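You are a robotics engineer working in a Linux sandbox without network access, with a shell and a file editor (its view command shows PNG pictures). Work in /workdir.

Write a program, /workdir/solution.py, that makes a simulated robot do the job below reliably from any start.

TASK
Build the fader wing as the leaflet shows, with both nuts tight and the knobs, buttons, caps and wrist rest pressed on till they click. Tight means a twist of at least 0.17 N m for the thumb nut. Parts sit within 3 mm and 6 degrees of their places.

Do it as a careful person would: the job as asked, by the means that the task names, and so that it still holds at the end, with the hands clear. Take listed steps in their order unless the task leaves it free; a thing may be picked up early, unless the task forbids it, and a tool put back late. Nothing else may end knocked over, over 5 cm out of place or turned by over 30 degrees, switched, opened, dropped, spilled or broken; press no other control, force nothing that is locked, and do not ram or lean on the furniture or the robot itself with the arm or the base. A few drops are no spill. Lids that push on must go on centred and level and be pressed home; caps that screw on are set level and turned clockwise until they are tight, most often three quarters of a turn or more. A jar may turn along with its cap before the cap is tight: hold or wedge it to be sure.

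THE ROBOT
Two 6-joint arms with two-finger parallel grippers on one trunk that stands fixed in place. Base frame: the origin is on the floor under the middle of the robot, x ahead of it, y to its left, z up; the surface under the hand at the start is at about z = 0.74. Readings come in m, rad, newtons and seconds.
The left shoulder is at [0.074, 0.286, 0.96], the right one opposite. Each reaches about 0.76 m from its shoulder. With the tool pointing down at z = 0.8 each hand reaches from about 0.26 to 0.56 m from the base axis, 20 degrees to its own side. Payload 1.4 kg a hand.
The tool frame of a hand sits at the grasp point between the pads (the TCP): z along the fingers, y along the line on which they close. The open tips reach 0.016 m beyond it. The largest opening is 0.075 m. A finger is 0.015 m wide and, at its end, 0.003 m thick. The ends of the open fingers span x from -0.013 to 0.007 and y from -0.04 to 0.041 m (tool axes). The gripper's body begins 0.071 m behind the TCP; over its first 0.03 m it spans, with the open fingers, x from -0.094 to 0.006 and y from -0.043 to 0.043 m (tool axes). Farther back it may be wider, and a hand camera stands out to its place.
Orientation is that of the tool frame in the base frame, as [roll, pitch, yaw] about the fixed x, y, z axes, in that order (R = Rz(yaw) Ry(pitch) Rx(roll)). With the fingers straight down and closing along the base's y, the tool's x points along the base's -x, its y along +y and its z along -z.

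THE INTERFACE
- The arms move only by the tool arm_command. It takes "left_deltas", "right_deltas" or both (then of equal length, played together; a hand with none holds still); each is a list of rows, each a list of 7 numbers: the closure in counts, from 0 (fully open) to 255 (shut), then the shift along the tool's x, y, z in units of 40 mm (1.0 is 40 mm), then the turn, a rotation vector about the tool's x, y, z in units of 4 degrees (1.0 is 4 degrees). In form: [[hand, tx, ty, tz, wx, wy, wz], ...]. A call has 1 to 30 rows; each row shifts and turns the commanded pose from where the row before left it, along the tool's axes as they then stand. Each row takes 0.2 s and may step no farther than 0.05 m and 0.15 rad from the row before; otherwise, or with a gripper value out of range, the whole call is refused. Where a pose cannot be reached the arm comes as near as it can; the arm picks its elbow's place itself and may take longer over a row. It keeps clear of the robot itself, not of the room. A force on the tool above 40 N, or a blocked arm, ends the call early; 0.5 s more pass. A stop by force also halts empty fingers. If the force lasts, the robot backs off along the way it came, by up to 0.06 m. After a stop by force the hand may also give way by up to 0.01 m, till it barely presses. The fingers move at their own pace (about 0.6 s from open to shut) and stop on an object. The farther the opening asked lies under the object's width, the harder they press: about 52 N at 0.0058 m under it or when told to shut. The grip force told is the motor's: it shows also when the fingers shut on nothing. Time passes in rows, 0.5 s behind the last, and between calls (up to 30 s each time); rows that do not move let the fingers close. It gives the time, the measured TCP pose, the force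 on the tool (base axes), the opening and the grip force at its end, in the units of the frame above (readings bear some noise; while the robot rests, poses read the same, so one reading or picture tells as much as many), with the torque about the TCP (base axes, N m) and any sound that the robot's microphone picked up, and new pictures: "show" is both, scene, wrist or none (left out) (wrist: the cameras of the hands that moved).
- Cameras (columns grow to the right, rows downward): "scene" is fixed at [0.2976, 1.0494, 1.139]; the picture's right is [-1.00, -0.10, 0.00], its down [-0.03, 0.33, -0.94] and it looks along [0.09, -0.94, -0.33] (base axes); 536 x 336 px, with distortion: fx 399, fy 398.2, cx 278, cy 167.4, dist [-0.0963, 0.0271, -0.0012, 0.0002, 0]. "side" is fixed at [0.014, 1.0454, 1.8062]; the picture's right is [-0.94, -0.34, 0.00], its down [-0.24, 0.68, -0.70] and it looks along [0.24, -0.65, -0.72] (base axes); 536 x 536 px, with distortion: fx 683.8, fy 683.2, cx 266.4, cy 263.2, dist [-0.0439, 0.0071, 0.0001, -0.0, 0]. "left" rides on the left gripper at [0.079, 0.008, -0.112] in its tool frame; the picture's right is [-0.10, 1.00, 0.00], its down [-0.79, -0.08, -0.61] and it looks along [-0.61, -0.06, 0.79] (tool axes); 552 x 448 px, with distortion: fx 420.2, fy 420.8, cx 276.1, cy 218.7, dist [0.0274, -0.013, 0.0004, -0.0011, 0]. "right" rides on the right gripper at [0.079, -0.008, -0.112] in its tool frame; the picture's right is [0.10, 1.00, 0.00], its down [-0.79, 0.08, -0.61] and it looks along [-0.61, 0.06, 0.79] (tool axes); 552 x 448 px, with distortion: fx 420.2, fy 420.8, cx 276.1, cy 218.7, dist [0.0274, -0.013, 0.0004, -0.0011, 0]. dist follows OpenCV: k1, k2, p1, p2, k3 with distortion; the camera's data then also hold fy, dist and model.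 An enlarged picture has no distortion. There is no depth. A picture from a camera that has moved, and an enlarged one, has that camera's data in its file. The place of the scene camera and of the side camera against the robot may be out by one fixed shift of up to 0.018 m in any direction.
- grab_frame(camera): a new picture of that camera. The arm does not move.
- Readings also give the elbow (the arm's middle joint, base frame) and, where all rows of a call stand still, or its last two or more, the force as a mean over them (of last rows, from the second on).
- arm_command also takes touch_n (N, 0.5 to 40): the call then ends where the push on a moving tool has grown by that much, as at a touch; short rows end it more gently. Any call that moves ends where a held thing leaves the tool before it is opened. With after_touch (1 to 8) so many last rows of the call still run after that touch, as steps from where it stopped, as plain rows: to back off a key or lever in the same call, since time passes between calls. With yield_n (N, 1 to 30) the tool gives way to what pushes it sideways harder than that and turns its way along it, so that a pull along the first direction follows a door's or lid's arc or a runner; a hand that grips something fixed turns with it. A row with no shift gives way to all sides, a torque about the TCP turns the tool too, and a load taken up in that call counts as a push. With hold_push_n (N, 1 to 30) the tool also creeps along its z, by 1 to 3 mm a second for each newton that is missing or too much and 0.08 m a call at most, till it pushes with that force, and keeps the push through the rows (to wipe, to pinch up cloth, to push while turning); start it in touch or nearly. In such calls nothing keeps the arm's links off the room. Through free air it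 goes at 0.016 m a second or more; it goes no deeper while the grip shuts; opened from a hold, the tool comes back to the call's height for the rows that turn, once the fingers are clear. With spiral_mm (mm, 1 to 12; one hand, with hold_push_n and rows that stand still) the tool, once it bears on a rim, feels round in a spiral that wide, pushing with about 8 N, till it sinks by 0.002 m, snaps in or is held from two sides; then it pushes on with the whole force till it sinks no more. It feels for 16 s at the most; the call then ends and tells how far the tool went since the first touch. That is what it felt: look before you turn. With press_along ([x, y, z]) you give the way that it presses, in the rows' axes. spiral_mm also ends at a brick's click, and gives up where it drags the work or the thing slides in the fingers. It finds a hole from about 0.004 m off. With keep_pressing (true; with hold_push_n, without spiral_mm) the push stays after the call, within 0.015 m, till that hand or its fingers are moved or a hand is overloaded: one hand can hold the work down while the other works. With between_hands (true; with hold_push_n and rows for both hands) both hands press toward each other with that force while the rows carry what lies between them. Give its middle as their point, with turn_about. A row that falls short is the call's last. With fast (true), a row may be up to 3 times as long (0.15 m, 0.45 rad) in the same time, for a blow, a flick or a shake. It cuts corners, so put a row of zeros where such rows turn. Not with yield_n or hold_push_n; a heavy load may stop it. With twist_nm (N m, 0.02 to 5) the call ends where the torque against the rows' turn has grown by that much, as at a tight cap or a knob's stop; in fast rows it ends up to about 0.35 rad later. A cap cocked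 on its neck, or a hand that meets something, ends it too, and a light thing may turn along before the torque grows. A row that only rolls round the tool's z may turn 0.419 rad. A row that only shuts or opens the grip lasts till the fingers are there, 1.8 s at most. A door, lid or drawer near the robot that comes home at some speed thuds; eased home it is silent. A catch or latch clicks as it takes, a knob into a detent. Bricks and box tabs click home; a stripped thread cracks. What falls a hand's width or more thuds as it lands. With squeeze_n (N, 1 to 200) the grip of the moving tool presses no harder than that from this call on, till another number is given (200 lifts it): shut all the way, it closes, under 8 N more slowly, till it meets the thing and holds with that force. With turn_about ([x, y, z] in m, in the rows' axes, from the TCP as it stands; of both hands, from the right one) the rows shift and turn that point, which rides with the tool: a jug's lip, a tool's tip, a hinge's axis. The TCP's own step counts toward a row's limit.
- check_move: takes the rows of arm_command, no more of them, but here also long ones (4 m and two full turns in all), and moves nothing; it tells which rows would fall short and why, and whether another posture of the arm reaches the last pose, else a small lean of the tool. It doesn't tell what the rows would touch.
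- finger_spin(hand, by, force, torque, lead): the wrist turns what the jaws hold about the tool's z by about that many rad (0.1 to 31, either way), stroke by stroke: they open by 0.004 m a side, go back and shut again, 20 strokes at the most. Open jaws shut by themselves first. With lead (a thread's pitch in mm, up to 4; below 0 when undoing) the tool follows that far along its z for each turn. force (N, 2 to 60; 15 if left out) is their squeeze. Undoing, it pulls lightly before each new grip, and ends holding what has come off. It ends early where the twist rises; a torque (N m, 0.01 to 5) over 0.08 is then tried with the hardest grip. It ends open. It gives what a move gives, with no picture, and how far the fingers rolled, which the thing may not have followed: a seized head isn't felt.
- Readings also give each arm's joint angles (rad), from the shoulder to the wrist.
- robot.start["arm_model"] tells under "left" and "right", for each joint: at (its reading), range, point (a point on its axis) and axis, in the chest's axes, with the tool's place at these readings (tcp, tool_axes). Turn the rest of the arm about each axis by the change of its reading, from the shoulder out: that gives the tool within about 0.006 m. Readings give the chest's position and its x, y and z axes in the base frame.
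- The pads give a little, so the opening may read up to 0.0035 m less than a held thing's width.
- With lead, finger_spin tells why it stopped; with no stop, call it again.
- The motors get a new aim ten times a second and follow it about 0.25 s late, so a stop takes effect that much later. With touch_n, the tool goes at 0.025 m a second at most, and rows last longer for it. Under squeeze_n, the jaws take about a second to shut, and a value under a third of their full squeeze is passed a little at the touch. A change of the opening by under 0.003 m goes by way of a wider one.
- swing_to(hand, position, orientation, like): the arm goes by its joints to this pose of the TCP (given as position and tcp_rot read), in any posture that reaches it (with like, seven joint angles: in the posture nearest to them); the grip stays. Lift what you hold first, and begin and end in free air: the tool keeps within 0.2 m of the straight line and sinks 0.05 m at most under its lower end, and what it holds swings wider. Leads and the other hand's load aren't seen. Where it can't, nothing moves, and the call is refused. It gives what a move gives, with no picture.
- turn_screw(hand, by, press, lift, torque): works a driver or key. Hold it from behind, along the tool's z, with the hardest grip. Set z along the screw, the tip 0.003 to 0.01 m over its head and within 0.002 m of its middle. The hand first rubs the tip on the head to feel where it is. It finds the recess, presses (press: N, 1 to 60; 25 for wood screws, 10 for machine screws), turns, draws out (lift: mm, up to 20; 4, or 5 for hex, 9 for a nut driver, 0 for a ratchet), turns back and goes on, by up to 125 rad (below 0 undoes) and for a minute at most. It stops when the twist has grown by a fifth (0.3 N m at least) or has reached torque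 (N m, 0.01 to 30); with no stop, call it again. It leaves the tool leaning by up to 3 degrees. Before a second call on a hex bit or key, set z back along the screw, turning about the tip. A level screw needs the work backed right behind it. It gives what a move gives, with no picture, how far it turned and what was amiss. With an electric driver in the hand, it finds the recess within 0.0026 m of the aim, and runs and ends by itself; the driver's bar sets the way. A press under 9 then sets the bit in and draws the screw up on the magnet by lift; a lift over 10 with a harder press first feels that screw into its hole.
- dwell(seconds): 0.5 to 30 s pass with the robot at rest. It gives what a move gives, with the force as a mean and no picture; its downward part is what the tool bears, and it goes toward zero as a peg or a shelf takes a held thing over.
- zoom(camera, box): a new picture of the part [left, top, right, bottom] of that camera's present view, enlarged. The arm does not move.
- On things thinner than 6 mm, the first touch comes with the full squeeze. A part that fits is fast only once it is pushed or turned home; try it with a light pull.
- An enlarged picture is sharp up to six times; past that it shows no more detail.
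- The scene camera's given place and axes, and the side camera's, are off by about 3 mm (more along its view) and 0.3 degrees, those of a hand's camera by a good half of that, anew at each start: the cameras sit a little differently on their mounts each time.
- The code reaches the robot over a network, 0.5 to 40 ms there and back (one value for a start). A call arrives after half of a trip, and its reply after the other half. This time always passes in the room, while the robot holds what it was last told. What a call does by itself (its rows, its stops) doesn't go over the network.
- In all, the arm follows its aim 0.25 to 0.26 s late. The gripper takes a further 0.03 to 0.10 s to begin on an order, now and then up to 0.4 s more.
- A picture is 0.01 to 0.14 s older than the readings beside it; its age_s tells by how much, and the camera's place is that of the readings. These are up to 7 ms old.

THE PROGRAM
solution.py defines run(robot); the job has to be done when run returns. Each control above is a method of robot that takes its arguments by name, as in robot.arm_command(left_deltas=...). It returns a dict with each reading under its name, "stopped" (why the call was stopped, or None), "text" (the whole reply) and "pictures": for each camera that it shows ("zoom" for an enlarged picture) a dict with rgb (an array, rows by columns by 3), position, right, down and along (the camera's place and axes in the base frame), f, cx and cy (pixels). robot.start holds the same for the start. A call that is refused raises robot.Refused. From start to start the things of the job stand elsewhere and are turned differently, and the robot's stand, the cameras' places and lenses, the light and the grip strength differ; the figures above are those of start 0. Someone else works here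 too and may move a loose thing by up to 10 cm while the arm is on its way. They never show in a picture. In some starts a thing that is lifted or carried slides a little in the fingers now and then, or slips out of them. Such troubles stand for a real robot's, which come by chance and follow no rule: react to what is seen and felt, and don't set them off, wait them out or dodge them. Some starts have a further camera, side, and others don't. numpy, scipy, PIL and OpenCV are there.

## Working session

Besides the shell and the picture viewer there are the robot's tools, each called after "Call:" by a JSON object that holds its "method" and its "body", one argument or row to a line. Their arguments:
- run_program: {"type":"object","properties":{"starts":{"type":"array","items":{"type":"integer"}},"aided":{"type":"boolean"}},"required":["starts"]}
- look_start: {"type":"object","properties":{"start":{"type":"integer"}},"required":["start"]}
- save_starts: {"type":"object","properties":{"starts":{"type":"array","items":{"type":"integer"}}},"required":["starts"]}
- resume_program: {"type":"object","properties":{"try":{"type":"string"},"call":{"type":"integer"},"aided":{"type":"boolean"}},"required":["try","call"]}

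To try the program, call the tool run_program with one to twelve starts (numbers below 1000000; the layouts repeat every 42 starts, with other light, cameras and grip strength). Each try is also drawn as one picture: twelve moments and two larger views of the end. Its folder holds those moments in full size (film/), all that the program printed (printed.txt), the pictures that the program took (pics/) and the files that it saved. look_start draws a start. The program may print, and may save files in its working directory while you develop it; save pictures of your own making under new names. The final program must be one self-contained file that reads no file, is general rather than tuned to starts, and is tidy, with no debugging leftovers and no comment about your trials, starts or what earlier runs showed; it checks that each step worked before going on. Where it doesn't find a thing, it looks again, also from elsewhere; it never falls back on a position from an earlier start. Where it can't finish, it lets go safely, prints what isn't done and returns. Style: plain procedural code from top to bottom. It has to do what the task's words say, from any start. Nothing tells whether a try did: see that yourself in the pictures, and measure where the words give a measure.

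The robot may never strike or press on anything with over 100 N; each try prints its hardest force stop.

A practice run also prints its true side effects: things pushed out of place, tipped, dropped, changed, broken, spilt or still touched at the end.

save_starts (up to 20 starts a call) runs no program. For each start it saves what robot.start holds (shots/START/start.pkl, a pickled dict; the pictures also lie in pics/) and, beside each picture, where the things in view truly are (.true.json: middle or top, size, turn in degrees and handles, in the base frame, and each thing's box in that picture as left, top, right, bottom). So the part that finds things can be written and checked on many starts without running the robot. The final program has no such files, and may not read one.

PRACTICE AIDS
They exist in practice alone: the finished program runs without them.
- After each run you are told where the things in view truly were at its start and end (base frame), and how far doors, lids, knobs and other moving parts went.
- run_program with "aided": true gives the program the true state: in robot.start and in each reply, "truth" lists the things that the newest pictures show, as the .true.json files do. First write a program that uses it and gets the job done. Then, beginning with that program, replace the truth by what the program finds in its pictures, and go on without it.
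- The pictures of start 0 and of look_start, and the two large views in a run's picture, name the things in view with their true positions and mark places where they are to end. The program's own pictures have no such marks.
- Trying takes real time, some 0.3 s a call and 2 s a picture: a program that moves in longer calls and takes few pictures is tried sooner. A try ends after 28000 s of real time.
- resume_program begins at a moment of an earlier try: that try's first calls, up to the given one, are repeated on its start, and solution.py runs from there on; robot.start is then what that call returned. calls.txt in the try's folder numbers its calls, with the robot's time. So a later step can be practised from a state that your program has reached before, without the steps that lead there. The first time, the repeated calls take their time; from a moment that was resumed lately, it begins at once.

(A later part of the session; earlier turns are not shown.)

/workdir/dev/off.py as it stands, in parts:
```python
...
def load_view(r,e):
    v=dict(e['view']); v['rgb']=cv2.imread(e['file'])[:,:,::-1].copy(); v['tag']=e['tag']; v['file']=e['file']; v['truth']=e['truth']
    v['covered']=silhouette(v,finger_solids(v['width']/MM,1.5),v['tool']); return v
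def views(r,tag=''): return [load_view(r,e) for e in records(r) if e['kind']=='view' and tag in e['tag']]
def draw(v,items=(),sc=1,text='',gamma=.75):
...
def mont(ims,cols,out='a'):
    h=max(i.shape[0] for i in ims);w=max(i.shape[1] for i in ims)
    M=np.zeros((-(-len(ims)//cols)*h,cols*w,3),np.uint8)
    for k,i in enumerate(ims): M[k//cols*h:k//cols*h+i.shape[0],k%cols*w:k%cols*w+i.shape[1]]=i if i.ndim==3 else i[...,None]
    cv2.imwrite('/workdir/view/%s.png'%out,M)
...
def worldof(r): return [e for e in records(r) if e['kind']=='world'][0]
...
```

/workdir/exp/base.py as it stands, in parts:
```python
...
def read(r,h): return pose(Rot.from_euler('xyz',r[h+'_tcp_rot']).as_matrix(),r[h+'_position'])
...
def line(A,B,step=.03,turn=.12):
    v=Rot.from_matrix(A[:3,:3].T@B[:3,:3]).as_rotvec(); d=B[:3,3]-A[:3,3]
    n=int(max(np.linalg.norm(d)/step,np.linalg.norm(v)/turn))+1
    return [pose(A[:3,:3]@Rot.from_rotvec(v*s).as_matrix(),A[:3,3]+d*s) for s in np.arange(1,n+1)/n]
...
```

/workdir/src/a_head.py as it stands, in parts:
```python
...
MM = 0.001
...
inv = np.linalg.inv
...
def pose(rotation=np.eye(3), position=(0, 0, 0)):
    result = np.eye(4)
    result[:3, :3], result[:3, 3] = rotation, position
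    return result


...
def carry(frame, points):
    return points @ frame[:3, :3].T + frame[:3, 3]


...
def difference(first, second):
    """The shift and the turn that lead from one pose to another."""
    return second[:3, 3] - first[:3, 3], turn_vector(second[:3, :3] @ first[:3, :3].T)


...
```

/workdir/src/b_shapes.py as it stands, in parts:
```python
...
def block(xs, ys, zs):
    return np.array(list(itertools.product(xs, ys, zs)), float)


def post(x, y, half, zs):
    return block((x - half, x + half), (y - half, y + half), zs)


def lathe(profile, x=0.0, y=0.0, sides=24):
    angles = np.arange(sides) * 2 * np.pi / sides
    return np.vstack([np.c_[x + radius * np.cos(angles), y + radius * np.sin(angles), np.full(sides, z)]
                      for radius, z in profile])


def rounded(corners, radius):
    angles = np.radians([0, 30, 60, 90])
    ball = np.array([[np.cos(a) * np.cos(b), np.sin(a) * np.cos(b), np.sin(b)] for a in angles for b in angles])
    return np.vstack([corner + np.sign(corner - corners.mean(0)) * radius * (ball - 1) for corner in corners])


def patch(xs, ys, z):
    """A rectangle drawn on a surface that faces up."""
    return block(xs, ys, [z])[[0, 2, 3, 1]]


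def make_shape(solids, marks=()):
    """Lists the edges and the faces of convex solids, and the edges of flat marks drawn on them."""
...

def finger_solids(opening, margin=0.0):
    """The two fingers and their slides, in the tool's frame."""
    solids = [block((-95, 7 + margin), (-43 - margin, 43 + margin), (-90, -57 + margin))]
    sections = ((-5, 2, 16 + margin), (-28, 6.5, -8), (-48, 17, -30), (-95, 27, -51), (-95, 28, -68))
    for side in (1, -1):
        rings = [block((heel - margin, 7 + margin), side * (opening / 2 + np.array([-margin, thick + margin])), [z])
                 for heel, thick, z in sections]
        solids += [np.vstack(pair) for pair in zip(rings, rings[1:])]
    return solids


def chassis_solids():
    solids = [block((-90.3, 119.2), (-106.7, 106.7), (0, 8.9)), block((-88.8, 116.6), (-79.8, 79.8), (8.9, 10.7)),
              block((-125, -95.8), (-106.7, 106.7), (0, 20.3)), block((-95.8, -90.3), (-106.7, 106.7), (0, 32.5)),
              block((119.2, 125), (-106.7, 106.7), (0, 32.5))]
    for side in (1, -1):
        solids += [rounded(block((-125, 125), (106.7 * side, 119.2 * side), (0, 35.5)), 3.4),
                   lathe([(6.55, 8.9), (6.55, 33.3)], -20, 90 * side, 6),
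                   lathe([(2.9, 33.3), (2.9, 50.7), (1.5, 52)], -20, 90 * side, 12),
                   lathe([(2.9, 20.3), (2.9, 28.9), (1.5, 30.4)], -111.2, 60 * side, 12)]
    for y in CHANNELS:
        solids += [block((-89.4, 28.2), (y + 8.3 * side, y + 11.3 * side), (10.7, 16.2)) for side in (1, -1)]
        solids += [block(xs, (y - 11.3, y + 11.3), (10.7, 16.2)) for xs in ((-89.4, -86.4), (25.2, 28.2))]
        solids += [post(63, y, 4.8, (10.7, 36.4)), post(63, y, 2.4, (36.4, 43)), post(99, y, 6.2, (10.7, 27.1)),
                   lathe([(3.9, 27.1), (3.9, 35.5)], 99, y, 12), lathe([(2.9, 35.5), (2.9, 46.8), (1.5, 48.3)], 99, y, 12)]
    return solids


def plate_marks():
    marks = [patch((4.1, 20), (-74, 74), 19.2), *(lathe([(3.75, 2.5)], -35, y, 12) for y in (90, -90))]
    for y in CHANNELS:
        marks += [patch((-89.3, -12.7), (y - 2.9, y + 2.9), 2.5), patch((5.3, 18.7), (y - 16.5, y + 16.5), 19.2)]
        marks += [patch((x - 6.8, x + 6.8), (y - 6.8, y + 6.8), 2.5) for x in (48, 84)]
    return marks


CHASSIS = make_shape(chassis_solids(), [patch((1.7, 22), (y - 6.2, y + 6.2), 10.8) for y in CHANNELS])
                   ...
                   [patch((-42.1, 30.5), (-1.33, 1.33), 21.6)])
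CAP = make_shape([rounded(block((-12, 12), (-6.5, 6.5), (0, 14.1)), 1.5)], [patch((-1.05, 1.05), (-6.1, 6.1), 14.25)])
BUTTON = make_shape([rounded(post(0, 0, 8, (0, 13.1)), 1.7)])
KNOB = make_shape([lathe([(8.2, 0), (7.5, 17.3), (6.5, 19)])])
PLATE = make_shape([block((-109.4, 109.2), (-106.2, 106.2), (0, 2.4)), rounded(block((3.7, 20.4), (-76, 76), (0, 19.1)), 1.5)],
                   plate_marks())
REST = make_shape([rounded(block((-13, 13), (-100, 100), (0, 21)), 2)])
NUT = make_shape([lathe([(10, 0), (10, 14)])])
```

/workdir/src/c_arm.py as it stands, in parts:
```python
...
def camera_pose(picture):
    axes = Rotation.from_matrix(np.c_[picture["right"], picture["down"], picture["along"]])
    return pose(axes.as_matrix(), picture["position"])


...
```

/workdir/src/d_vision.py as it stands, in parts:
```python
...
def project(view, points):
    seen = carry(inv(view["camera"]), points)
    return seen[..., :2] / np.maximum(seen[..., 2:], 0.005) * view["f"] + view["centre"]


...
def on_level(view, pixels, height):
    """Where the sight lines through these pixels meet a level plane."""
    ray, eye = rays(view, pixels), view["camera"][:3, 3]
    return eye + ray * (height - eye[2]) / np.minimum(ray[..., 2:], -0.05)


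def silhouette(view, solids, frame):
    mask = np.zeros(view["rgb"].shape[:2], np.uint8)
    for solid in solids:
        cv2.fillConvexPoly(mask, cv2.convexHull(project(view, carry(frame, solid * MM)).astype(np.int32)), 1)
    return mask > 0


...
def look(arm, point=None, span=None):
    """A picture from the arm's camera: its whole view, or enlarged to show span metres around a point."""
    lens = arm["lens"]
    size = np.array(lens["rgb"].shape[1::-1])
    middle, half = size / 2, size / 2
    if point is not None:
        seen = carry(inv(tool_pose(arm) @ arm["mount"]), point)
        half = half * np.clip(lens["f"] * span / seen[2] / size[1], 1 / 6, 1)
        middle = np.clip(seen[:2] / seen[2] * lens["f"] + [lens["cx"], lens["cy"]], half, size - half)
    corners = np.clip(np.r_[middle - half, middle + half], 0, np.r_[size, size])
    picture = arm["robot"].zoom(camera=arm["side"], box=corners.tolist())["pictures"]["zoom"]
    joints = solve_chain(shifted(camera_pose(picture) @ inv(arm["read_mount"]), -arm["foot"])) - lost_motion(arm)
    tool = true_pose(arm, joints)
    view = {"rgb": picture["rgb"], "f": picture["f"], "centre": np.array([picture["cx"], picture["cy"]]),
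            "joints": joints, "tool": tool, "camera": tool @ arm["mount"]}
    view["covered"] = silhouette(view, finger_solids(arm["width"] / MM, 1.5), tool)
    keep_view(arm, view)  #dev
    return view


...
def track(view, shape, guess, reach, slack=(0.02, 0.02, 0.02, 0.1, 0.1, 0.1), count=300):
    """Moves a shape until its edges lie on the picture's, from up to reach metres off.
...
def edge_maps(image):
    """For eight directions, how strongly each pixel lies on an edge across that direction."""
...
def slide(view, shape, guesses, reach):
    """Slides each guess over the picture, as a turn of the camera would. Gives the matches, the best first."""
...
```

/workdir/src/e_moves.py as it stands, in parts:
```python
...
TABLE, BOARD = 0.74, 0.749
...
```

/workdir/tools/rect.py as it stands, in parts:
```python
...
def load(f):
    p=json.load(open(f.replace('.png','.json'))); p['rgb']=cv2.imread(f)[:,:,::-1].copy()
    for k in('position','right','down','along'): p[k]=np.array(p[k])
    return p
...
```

View /workdir/view/a.png

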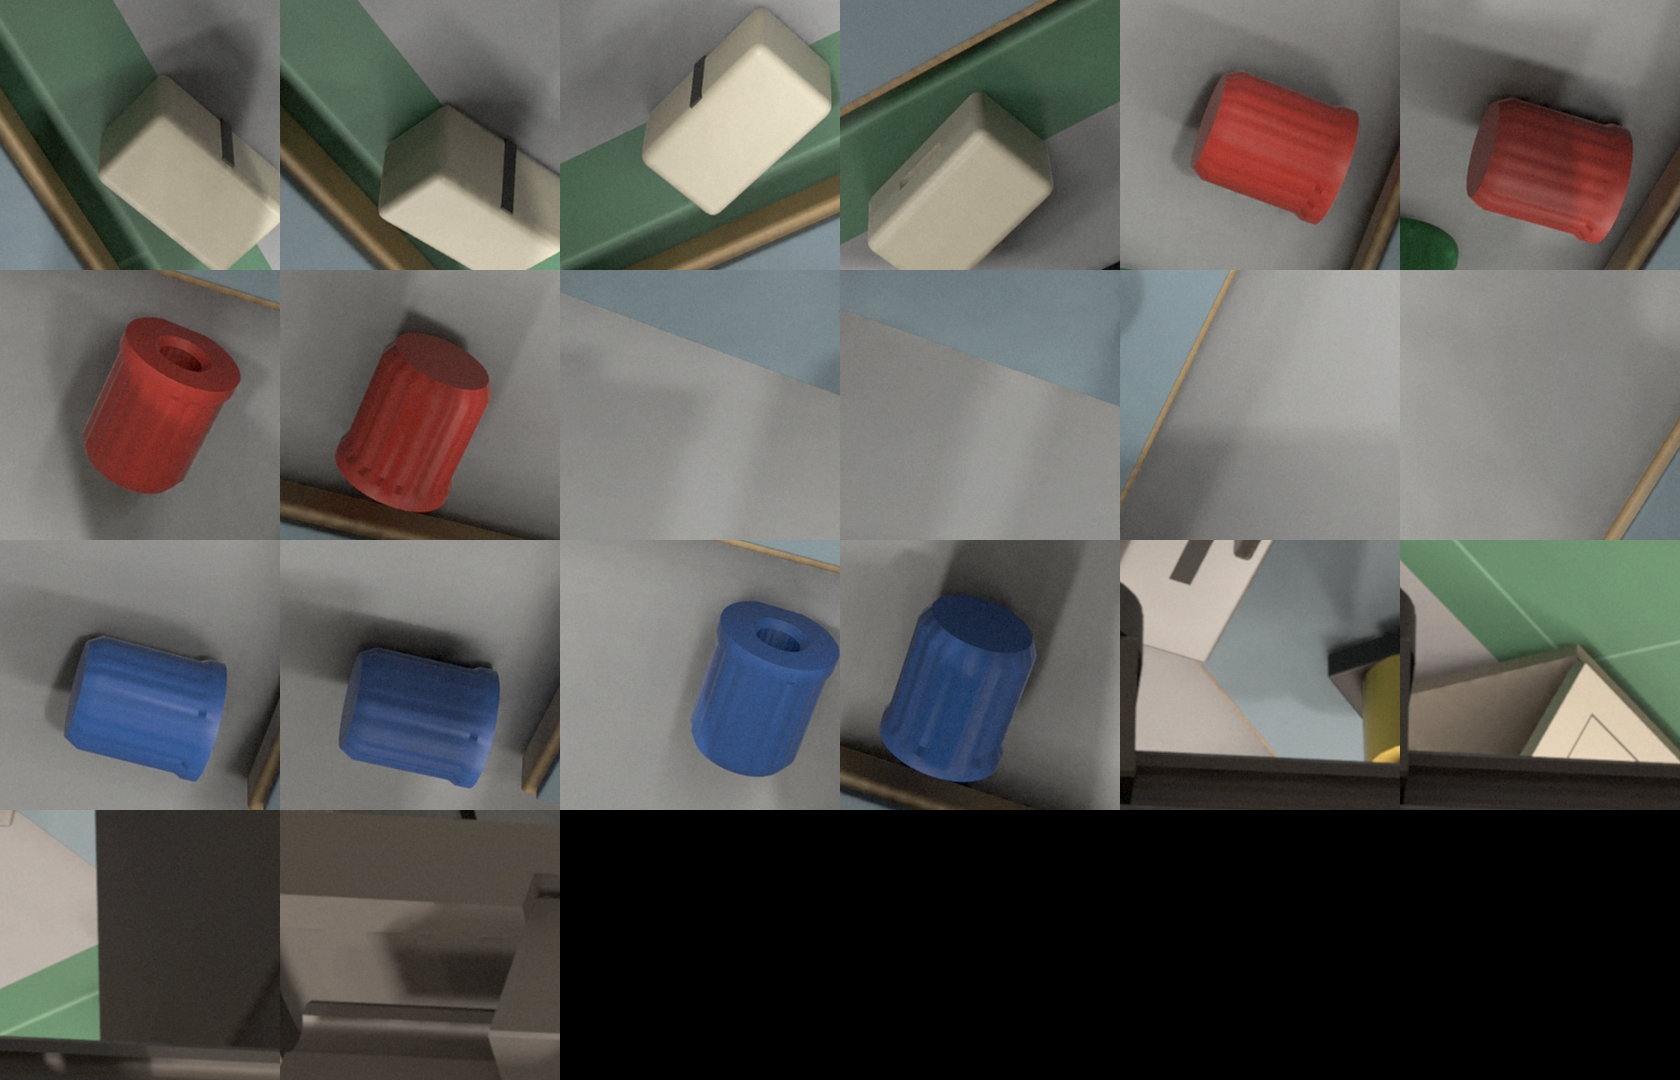

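```bash
cd /workdir && python - <<'E'
import re
s=open('src/b_shapes.py').read()
a=s.index('CAP = make_shape')
s=s[:a]+'''CAP = make_shape([rounded(block((-12, 12), (-6.5, 6.5), (0, 14.1)), 1.5)], [patch((-1.05, 1.05), (-6.1, 6.1), 14.25)])
BUTTON = make_shape([rounded(post(0, 0, 8, (0, 13.1)), 1.7)])
KNOB = make_shape([lathe([(8.55, 0), (8.55, 2), (7.8, 3)]), lathe([(7.8, 3), (7.9, 16.6), (6.95, 19)])],
                  [lathe([(3.35, -0.1)], sides=16)[::-1]])
NUT = make_shape([lathe([(7.6, 0), (7.6, 5.6)]), lathe([(7.6, 5.6), (11.05, 7.3), (11.05, 16), (10.35, 17.1)])],
                 [lathe([(3.4, 17.2)], sides=16), lathe([(4.5, -0.1)], sides=16)[::-1]])
PLATE = make_shape([block((-109.4, 109.2), (-106.2, 106.2), (0, 2.4)), rounded(block((3.7, 20.4), (-76, 76), (0, 19.1)), 1.5)],
                   plate_marks())
REST = make_shape([rounded(block((-13, 13), (-100, 100), (0, 21)), 2)])
'''
open('src/b_shapes.py','w').write(s)
E
cat > /tmp/a.py <<'E'
exec(open('/workdir/dev/off.py').read())
V={v['n']:v for v in views('016_start13')}
S=views('015_start0','survey')
ims=[]
for v in [V[388],V[396],V[290],V[349],S[0],S[-1]]:
    m=silhouette(v,finger_solids(v['width']/MM,0),v['tool']).astype(np.uint8)
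    im=draw(v,gamma=.55); im[cv2.morphologyEx(m,cv2.MORPH_GRADIENT,np.ones((2,2)))>0]=(0,0,255); ims.append(im)
mont(ims,3)
E
python /tmp/a.py | cut -c1-700
```

```text
(no output)
```

View /workdir/view/a.png

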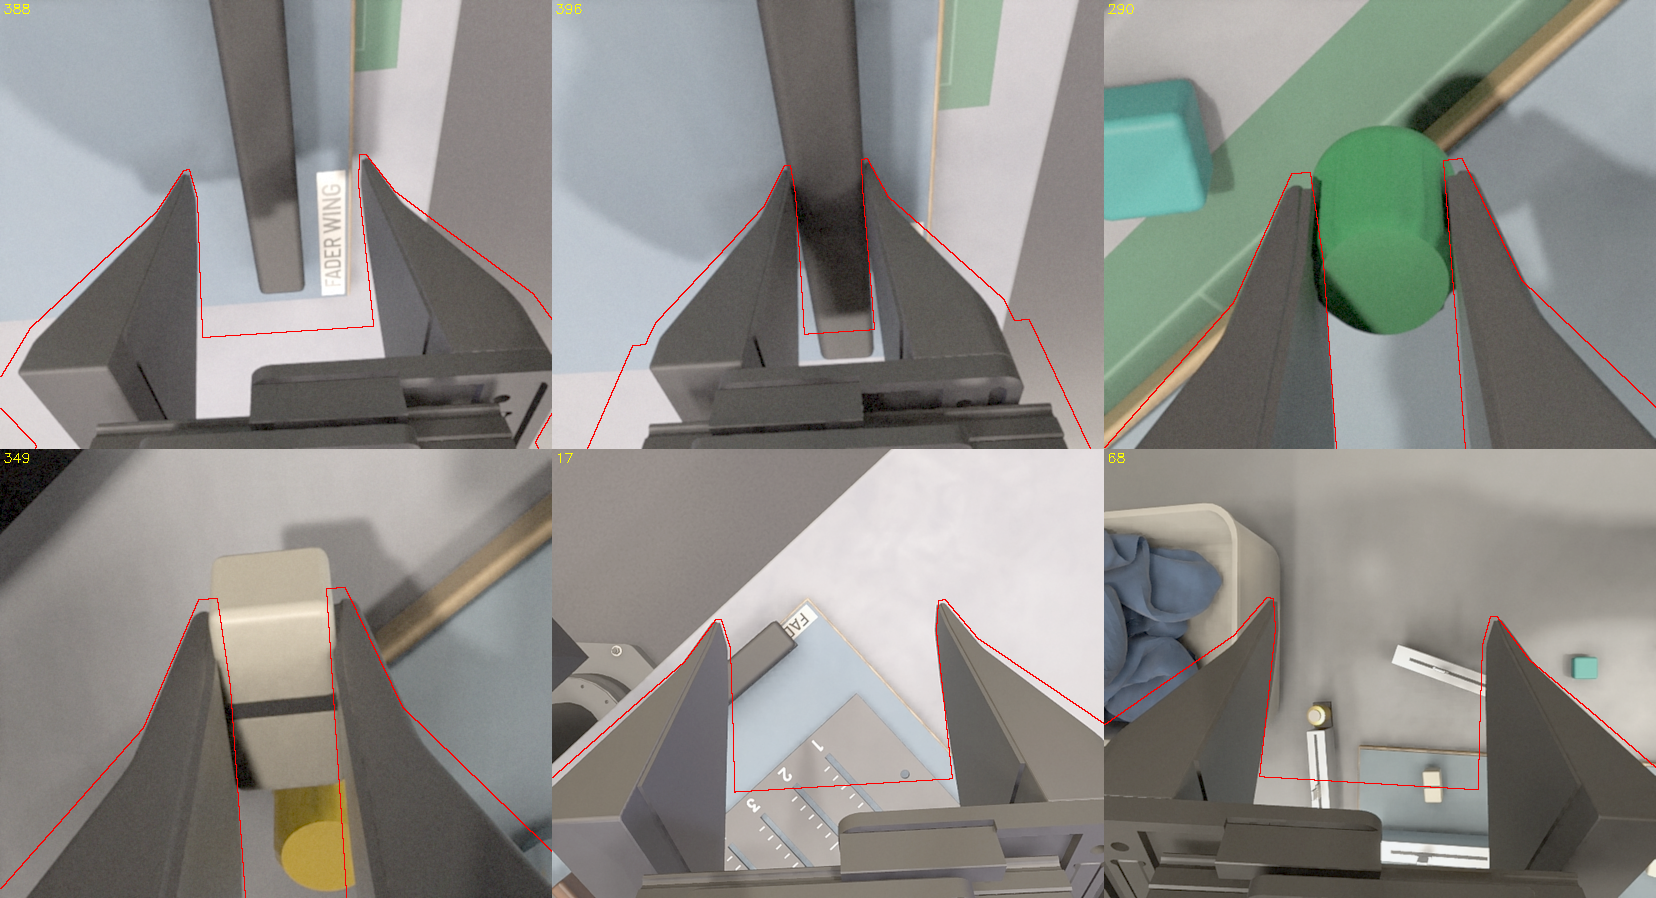

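```bash
cd /workdir && python - <<'E'
s=open('src/b_shapes.py').read()
a=s.index('def finger_solids'); b=s.index('def chassis_solids')
s=s[:a]+'''def finger_solids(opening):
    """The two fingers and their slides, in the tool's frame."""
    solids = [block((-95, 7), (-45, 45), (-92, -65))]
    sections = ((-5, 2.5, 16), (-28, 7, -8), (-48, 17, -30), (-95, 27, -51), (-95, 28, -68))
    for side in (1, -1):
        rings = [block((heel, 7), (side * opening / 2, side * (opening / 2 + thick)), [z]) for heel, thick, z in sections]
        solids += [np.vstack(pair) for pair in zip(rings, rings[1:])]
    return solids


'''+s[b:]
open('src/b_shapes.py','w').write(s)
for f in('src/d_vision.py','dev/off.py'):
    s=open(f).read(); s=s.replace('finger_solids(arm["width"] / MM, 1.5)','finger_solids(arm["width"] / MM - 0.5)').replace('/MM,1.5)','/MM-.5)').replace('/MM,2)','/MM-.5)'); open(f,'w').write(s)
E
cat > /tmp/a.py <<'E'
exec(open('/workdir/dev/off.py').read())
def blobs(view):
    eye=view['camera'][:3,3]
    middle=on_level(view,[276,170],BOARD+.004)
    steps=np.arange(-240,241)*MM
    grid=middle+np.stack(np.meshgrid(steps,steps,[0]),-1)[:,:,0]
    px=project(view,grid).astype(np.float32)
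    flat=cv2.remap(view['rgb'],px,None,cv2.INTER_LINEAR,borderMode=cv2.BORDER_REPLICATE)
    seen=cv2.erode(cv2.remap(np.uint8(~view['covered']),px,None,cv2.INTER_NEAREST),np.ones((5,5)))
    maps=edge_maps(flat); tot=0
    for k in range(16):
        way=np.array([np.cos(k*np.pi/8),np.sin(k*np.pi/8)])
        ker=cv2.line(np.zeros((33,33),np.uint8),np.rint(16+5*way).astype(int),np.rint(16+15*way).astype(int),1)
        tot=tot+np.log(np.clip(cv2.dilate(maps[k%8]*seen,ker),.02,.4))
    sc=cv2.GaussianBlur(np.exp(tot/16),(0,0),2)
    pk=np.argwhere((sc==cv2.dilate(sc,np.ones((17,17))))&(sc>.07))
    return flat,sc,pk,grid
for r in sys.argv[1:]:
    w=worldof(r); ims=[]
    for v in views(r,'survey'):
        t=time.time(); flat,sc,pk,grid=blobs(v); dt=time.time()-t
        im=draw(v,sc=.75)
        for a,b in pk:
            q=carry(inv(w['C']),grid[a,b])
            if abs(q[0])<.13 and abs(q[1])<.125 or q[0]<-.2 or q[0]>.27: continue
            u=(project(v,grid[a,b])*.75).astype(int); cv2.circle(im,u,2,(0,0,255),-1); cv2.putText(im,'%d'%(sc[a,b]*100),u+[8,-5],0,.45,(0,0,255),1)
        ims.append(im)
    print(dt,len(ims))
mont(ims[-12:],4)
E
python /tmp/a.py 015_start16 | cut -c1-700
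```

```text
0.07412266731262207 10
```

View /workdir/view/a.png

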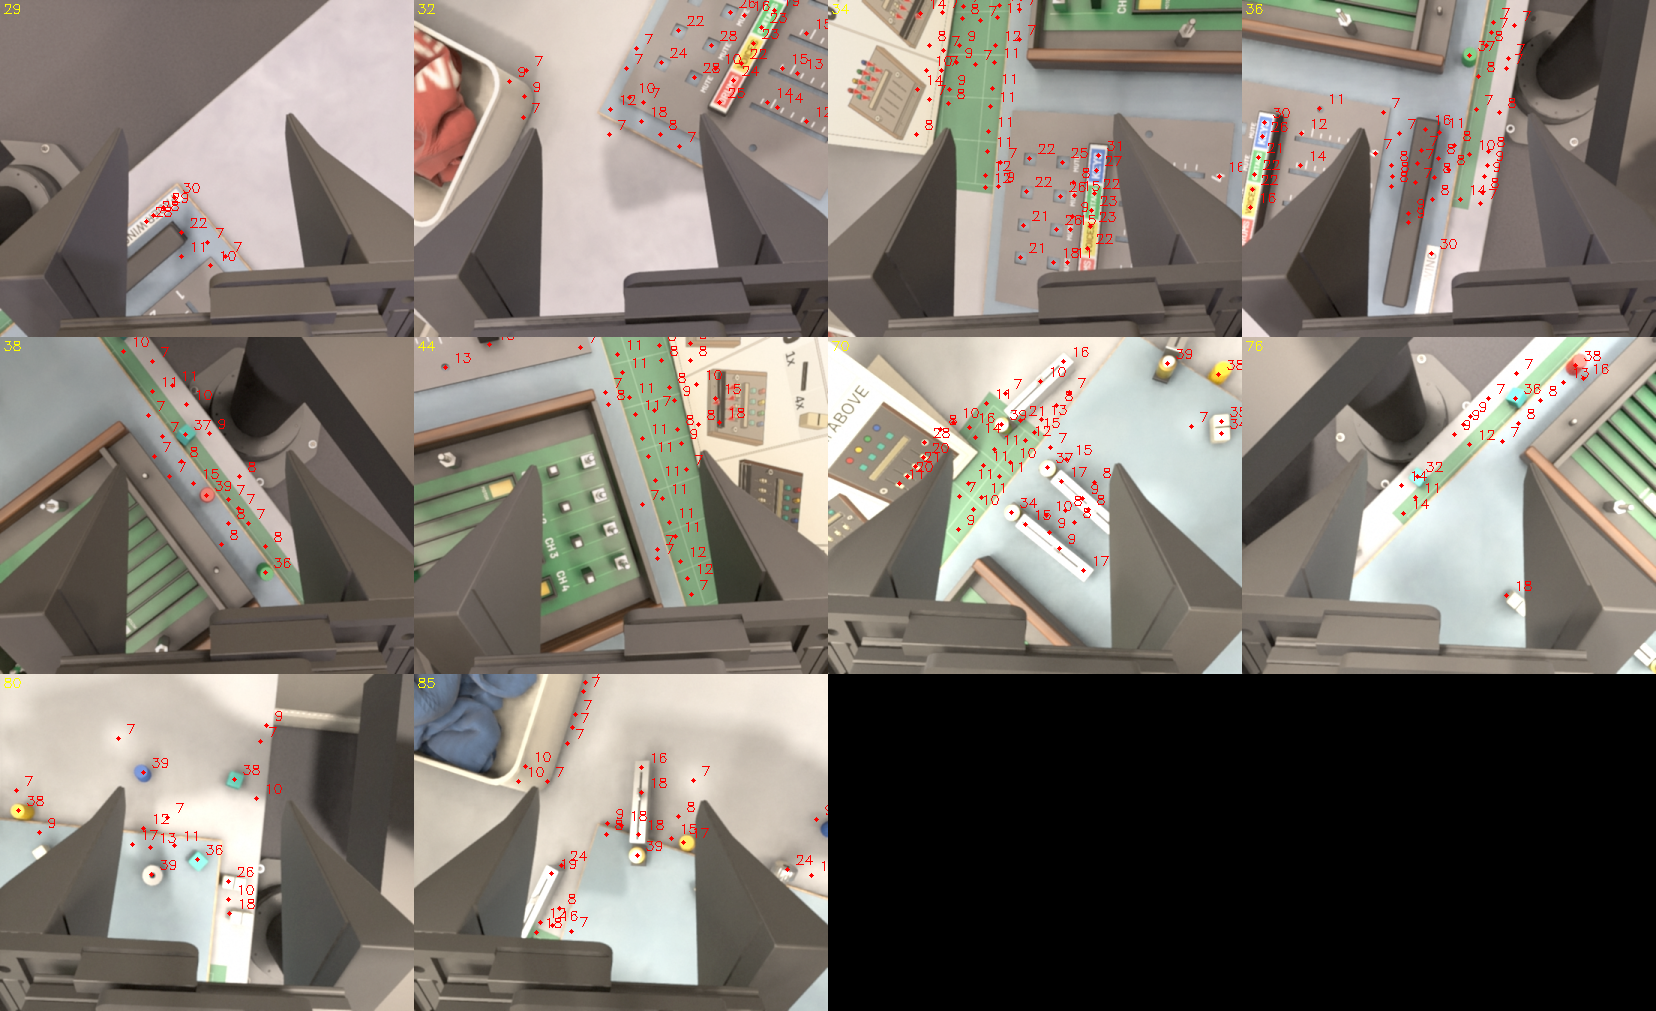

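```bash
cd /workdir && cat > /tmp/a.py <<'E'
exec(open('/workdir/dev/off.py').read())
ims=[]
for k,cam in((0,'scene'),(0,'side'),(16,'scene'),(6,'scene')):
    S=pickle.load(open('shots/%d/start.pkl'%k,'rb')); p=S['pictures'][cam]
    T=json.load(open(glob.glob('shots/%d/pics/*scene.true.json'%k)[0])); T=T if isinstance(T,list) else T['things']
    c=[t for t in T if 'chassis' in t['name']][0]['centre']; C=pose(position=[c[0],c[1],.749])
    K=np.array([[p['f'],0,p['cx']],[0,p['f'],p['cy']],[0,0,1]])
    v=dict(rgb=cv2.undistort(p['rgb'],K,np.array(p['dist'])),f=p['f'],centre=np.array([p['cx'],p['cy']]),camera=camera_pose(p))
    v['covered']=np.zeros(v['rgb'].shape[:2],bool)
    C2,s=track(v,CHASSIS,slide(v,CHASSIS,[C],.03)[0],.006,(.02,.02,.02,.002,.002,.002)); print(s,np.r_[difference(C,C2)]*1000)
    C2=pose(position=C2[:3,3])
    im=draw(v,sc=2.5)
    def line(a,b,col=(0,0,255)): cv2.line(im,*[(project(v,carry(C2,np.array(q)*MM))*2.5).astype(int) for q in(a,b)],col,1,cv2.LINE_AA)
    for y in(230,-230): line((180,y,-9),(260,y,290))
    line((180,230,-9),(180,-230,-9))
    for y in(410,-410): line((230,y,-9),(230,y,130),(255,0,0))
    ims.append(im[150:750,250:1050] if cam=='scene' else im[350:950,250:1050])
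mont(ims,2)
E
python /tmp/a.py
```

```text
0.8360655737704918 [ 3.7 -3.   3.7 -4.9 -0.5 -0. ]
0.5639810426540285 [ 6.4  2.4  4.1 -2.  -3.   2. ]
0.7267080745341615 [ 2.6 -1.5  9.8 -8.7 -3.8  0. ]
0.5938864628820961 [-10.6  12.7   2.7  13.9   9.2  -1.9]
```

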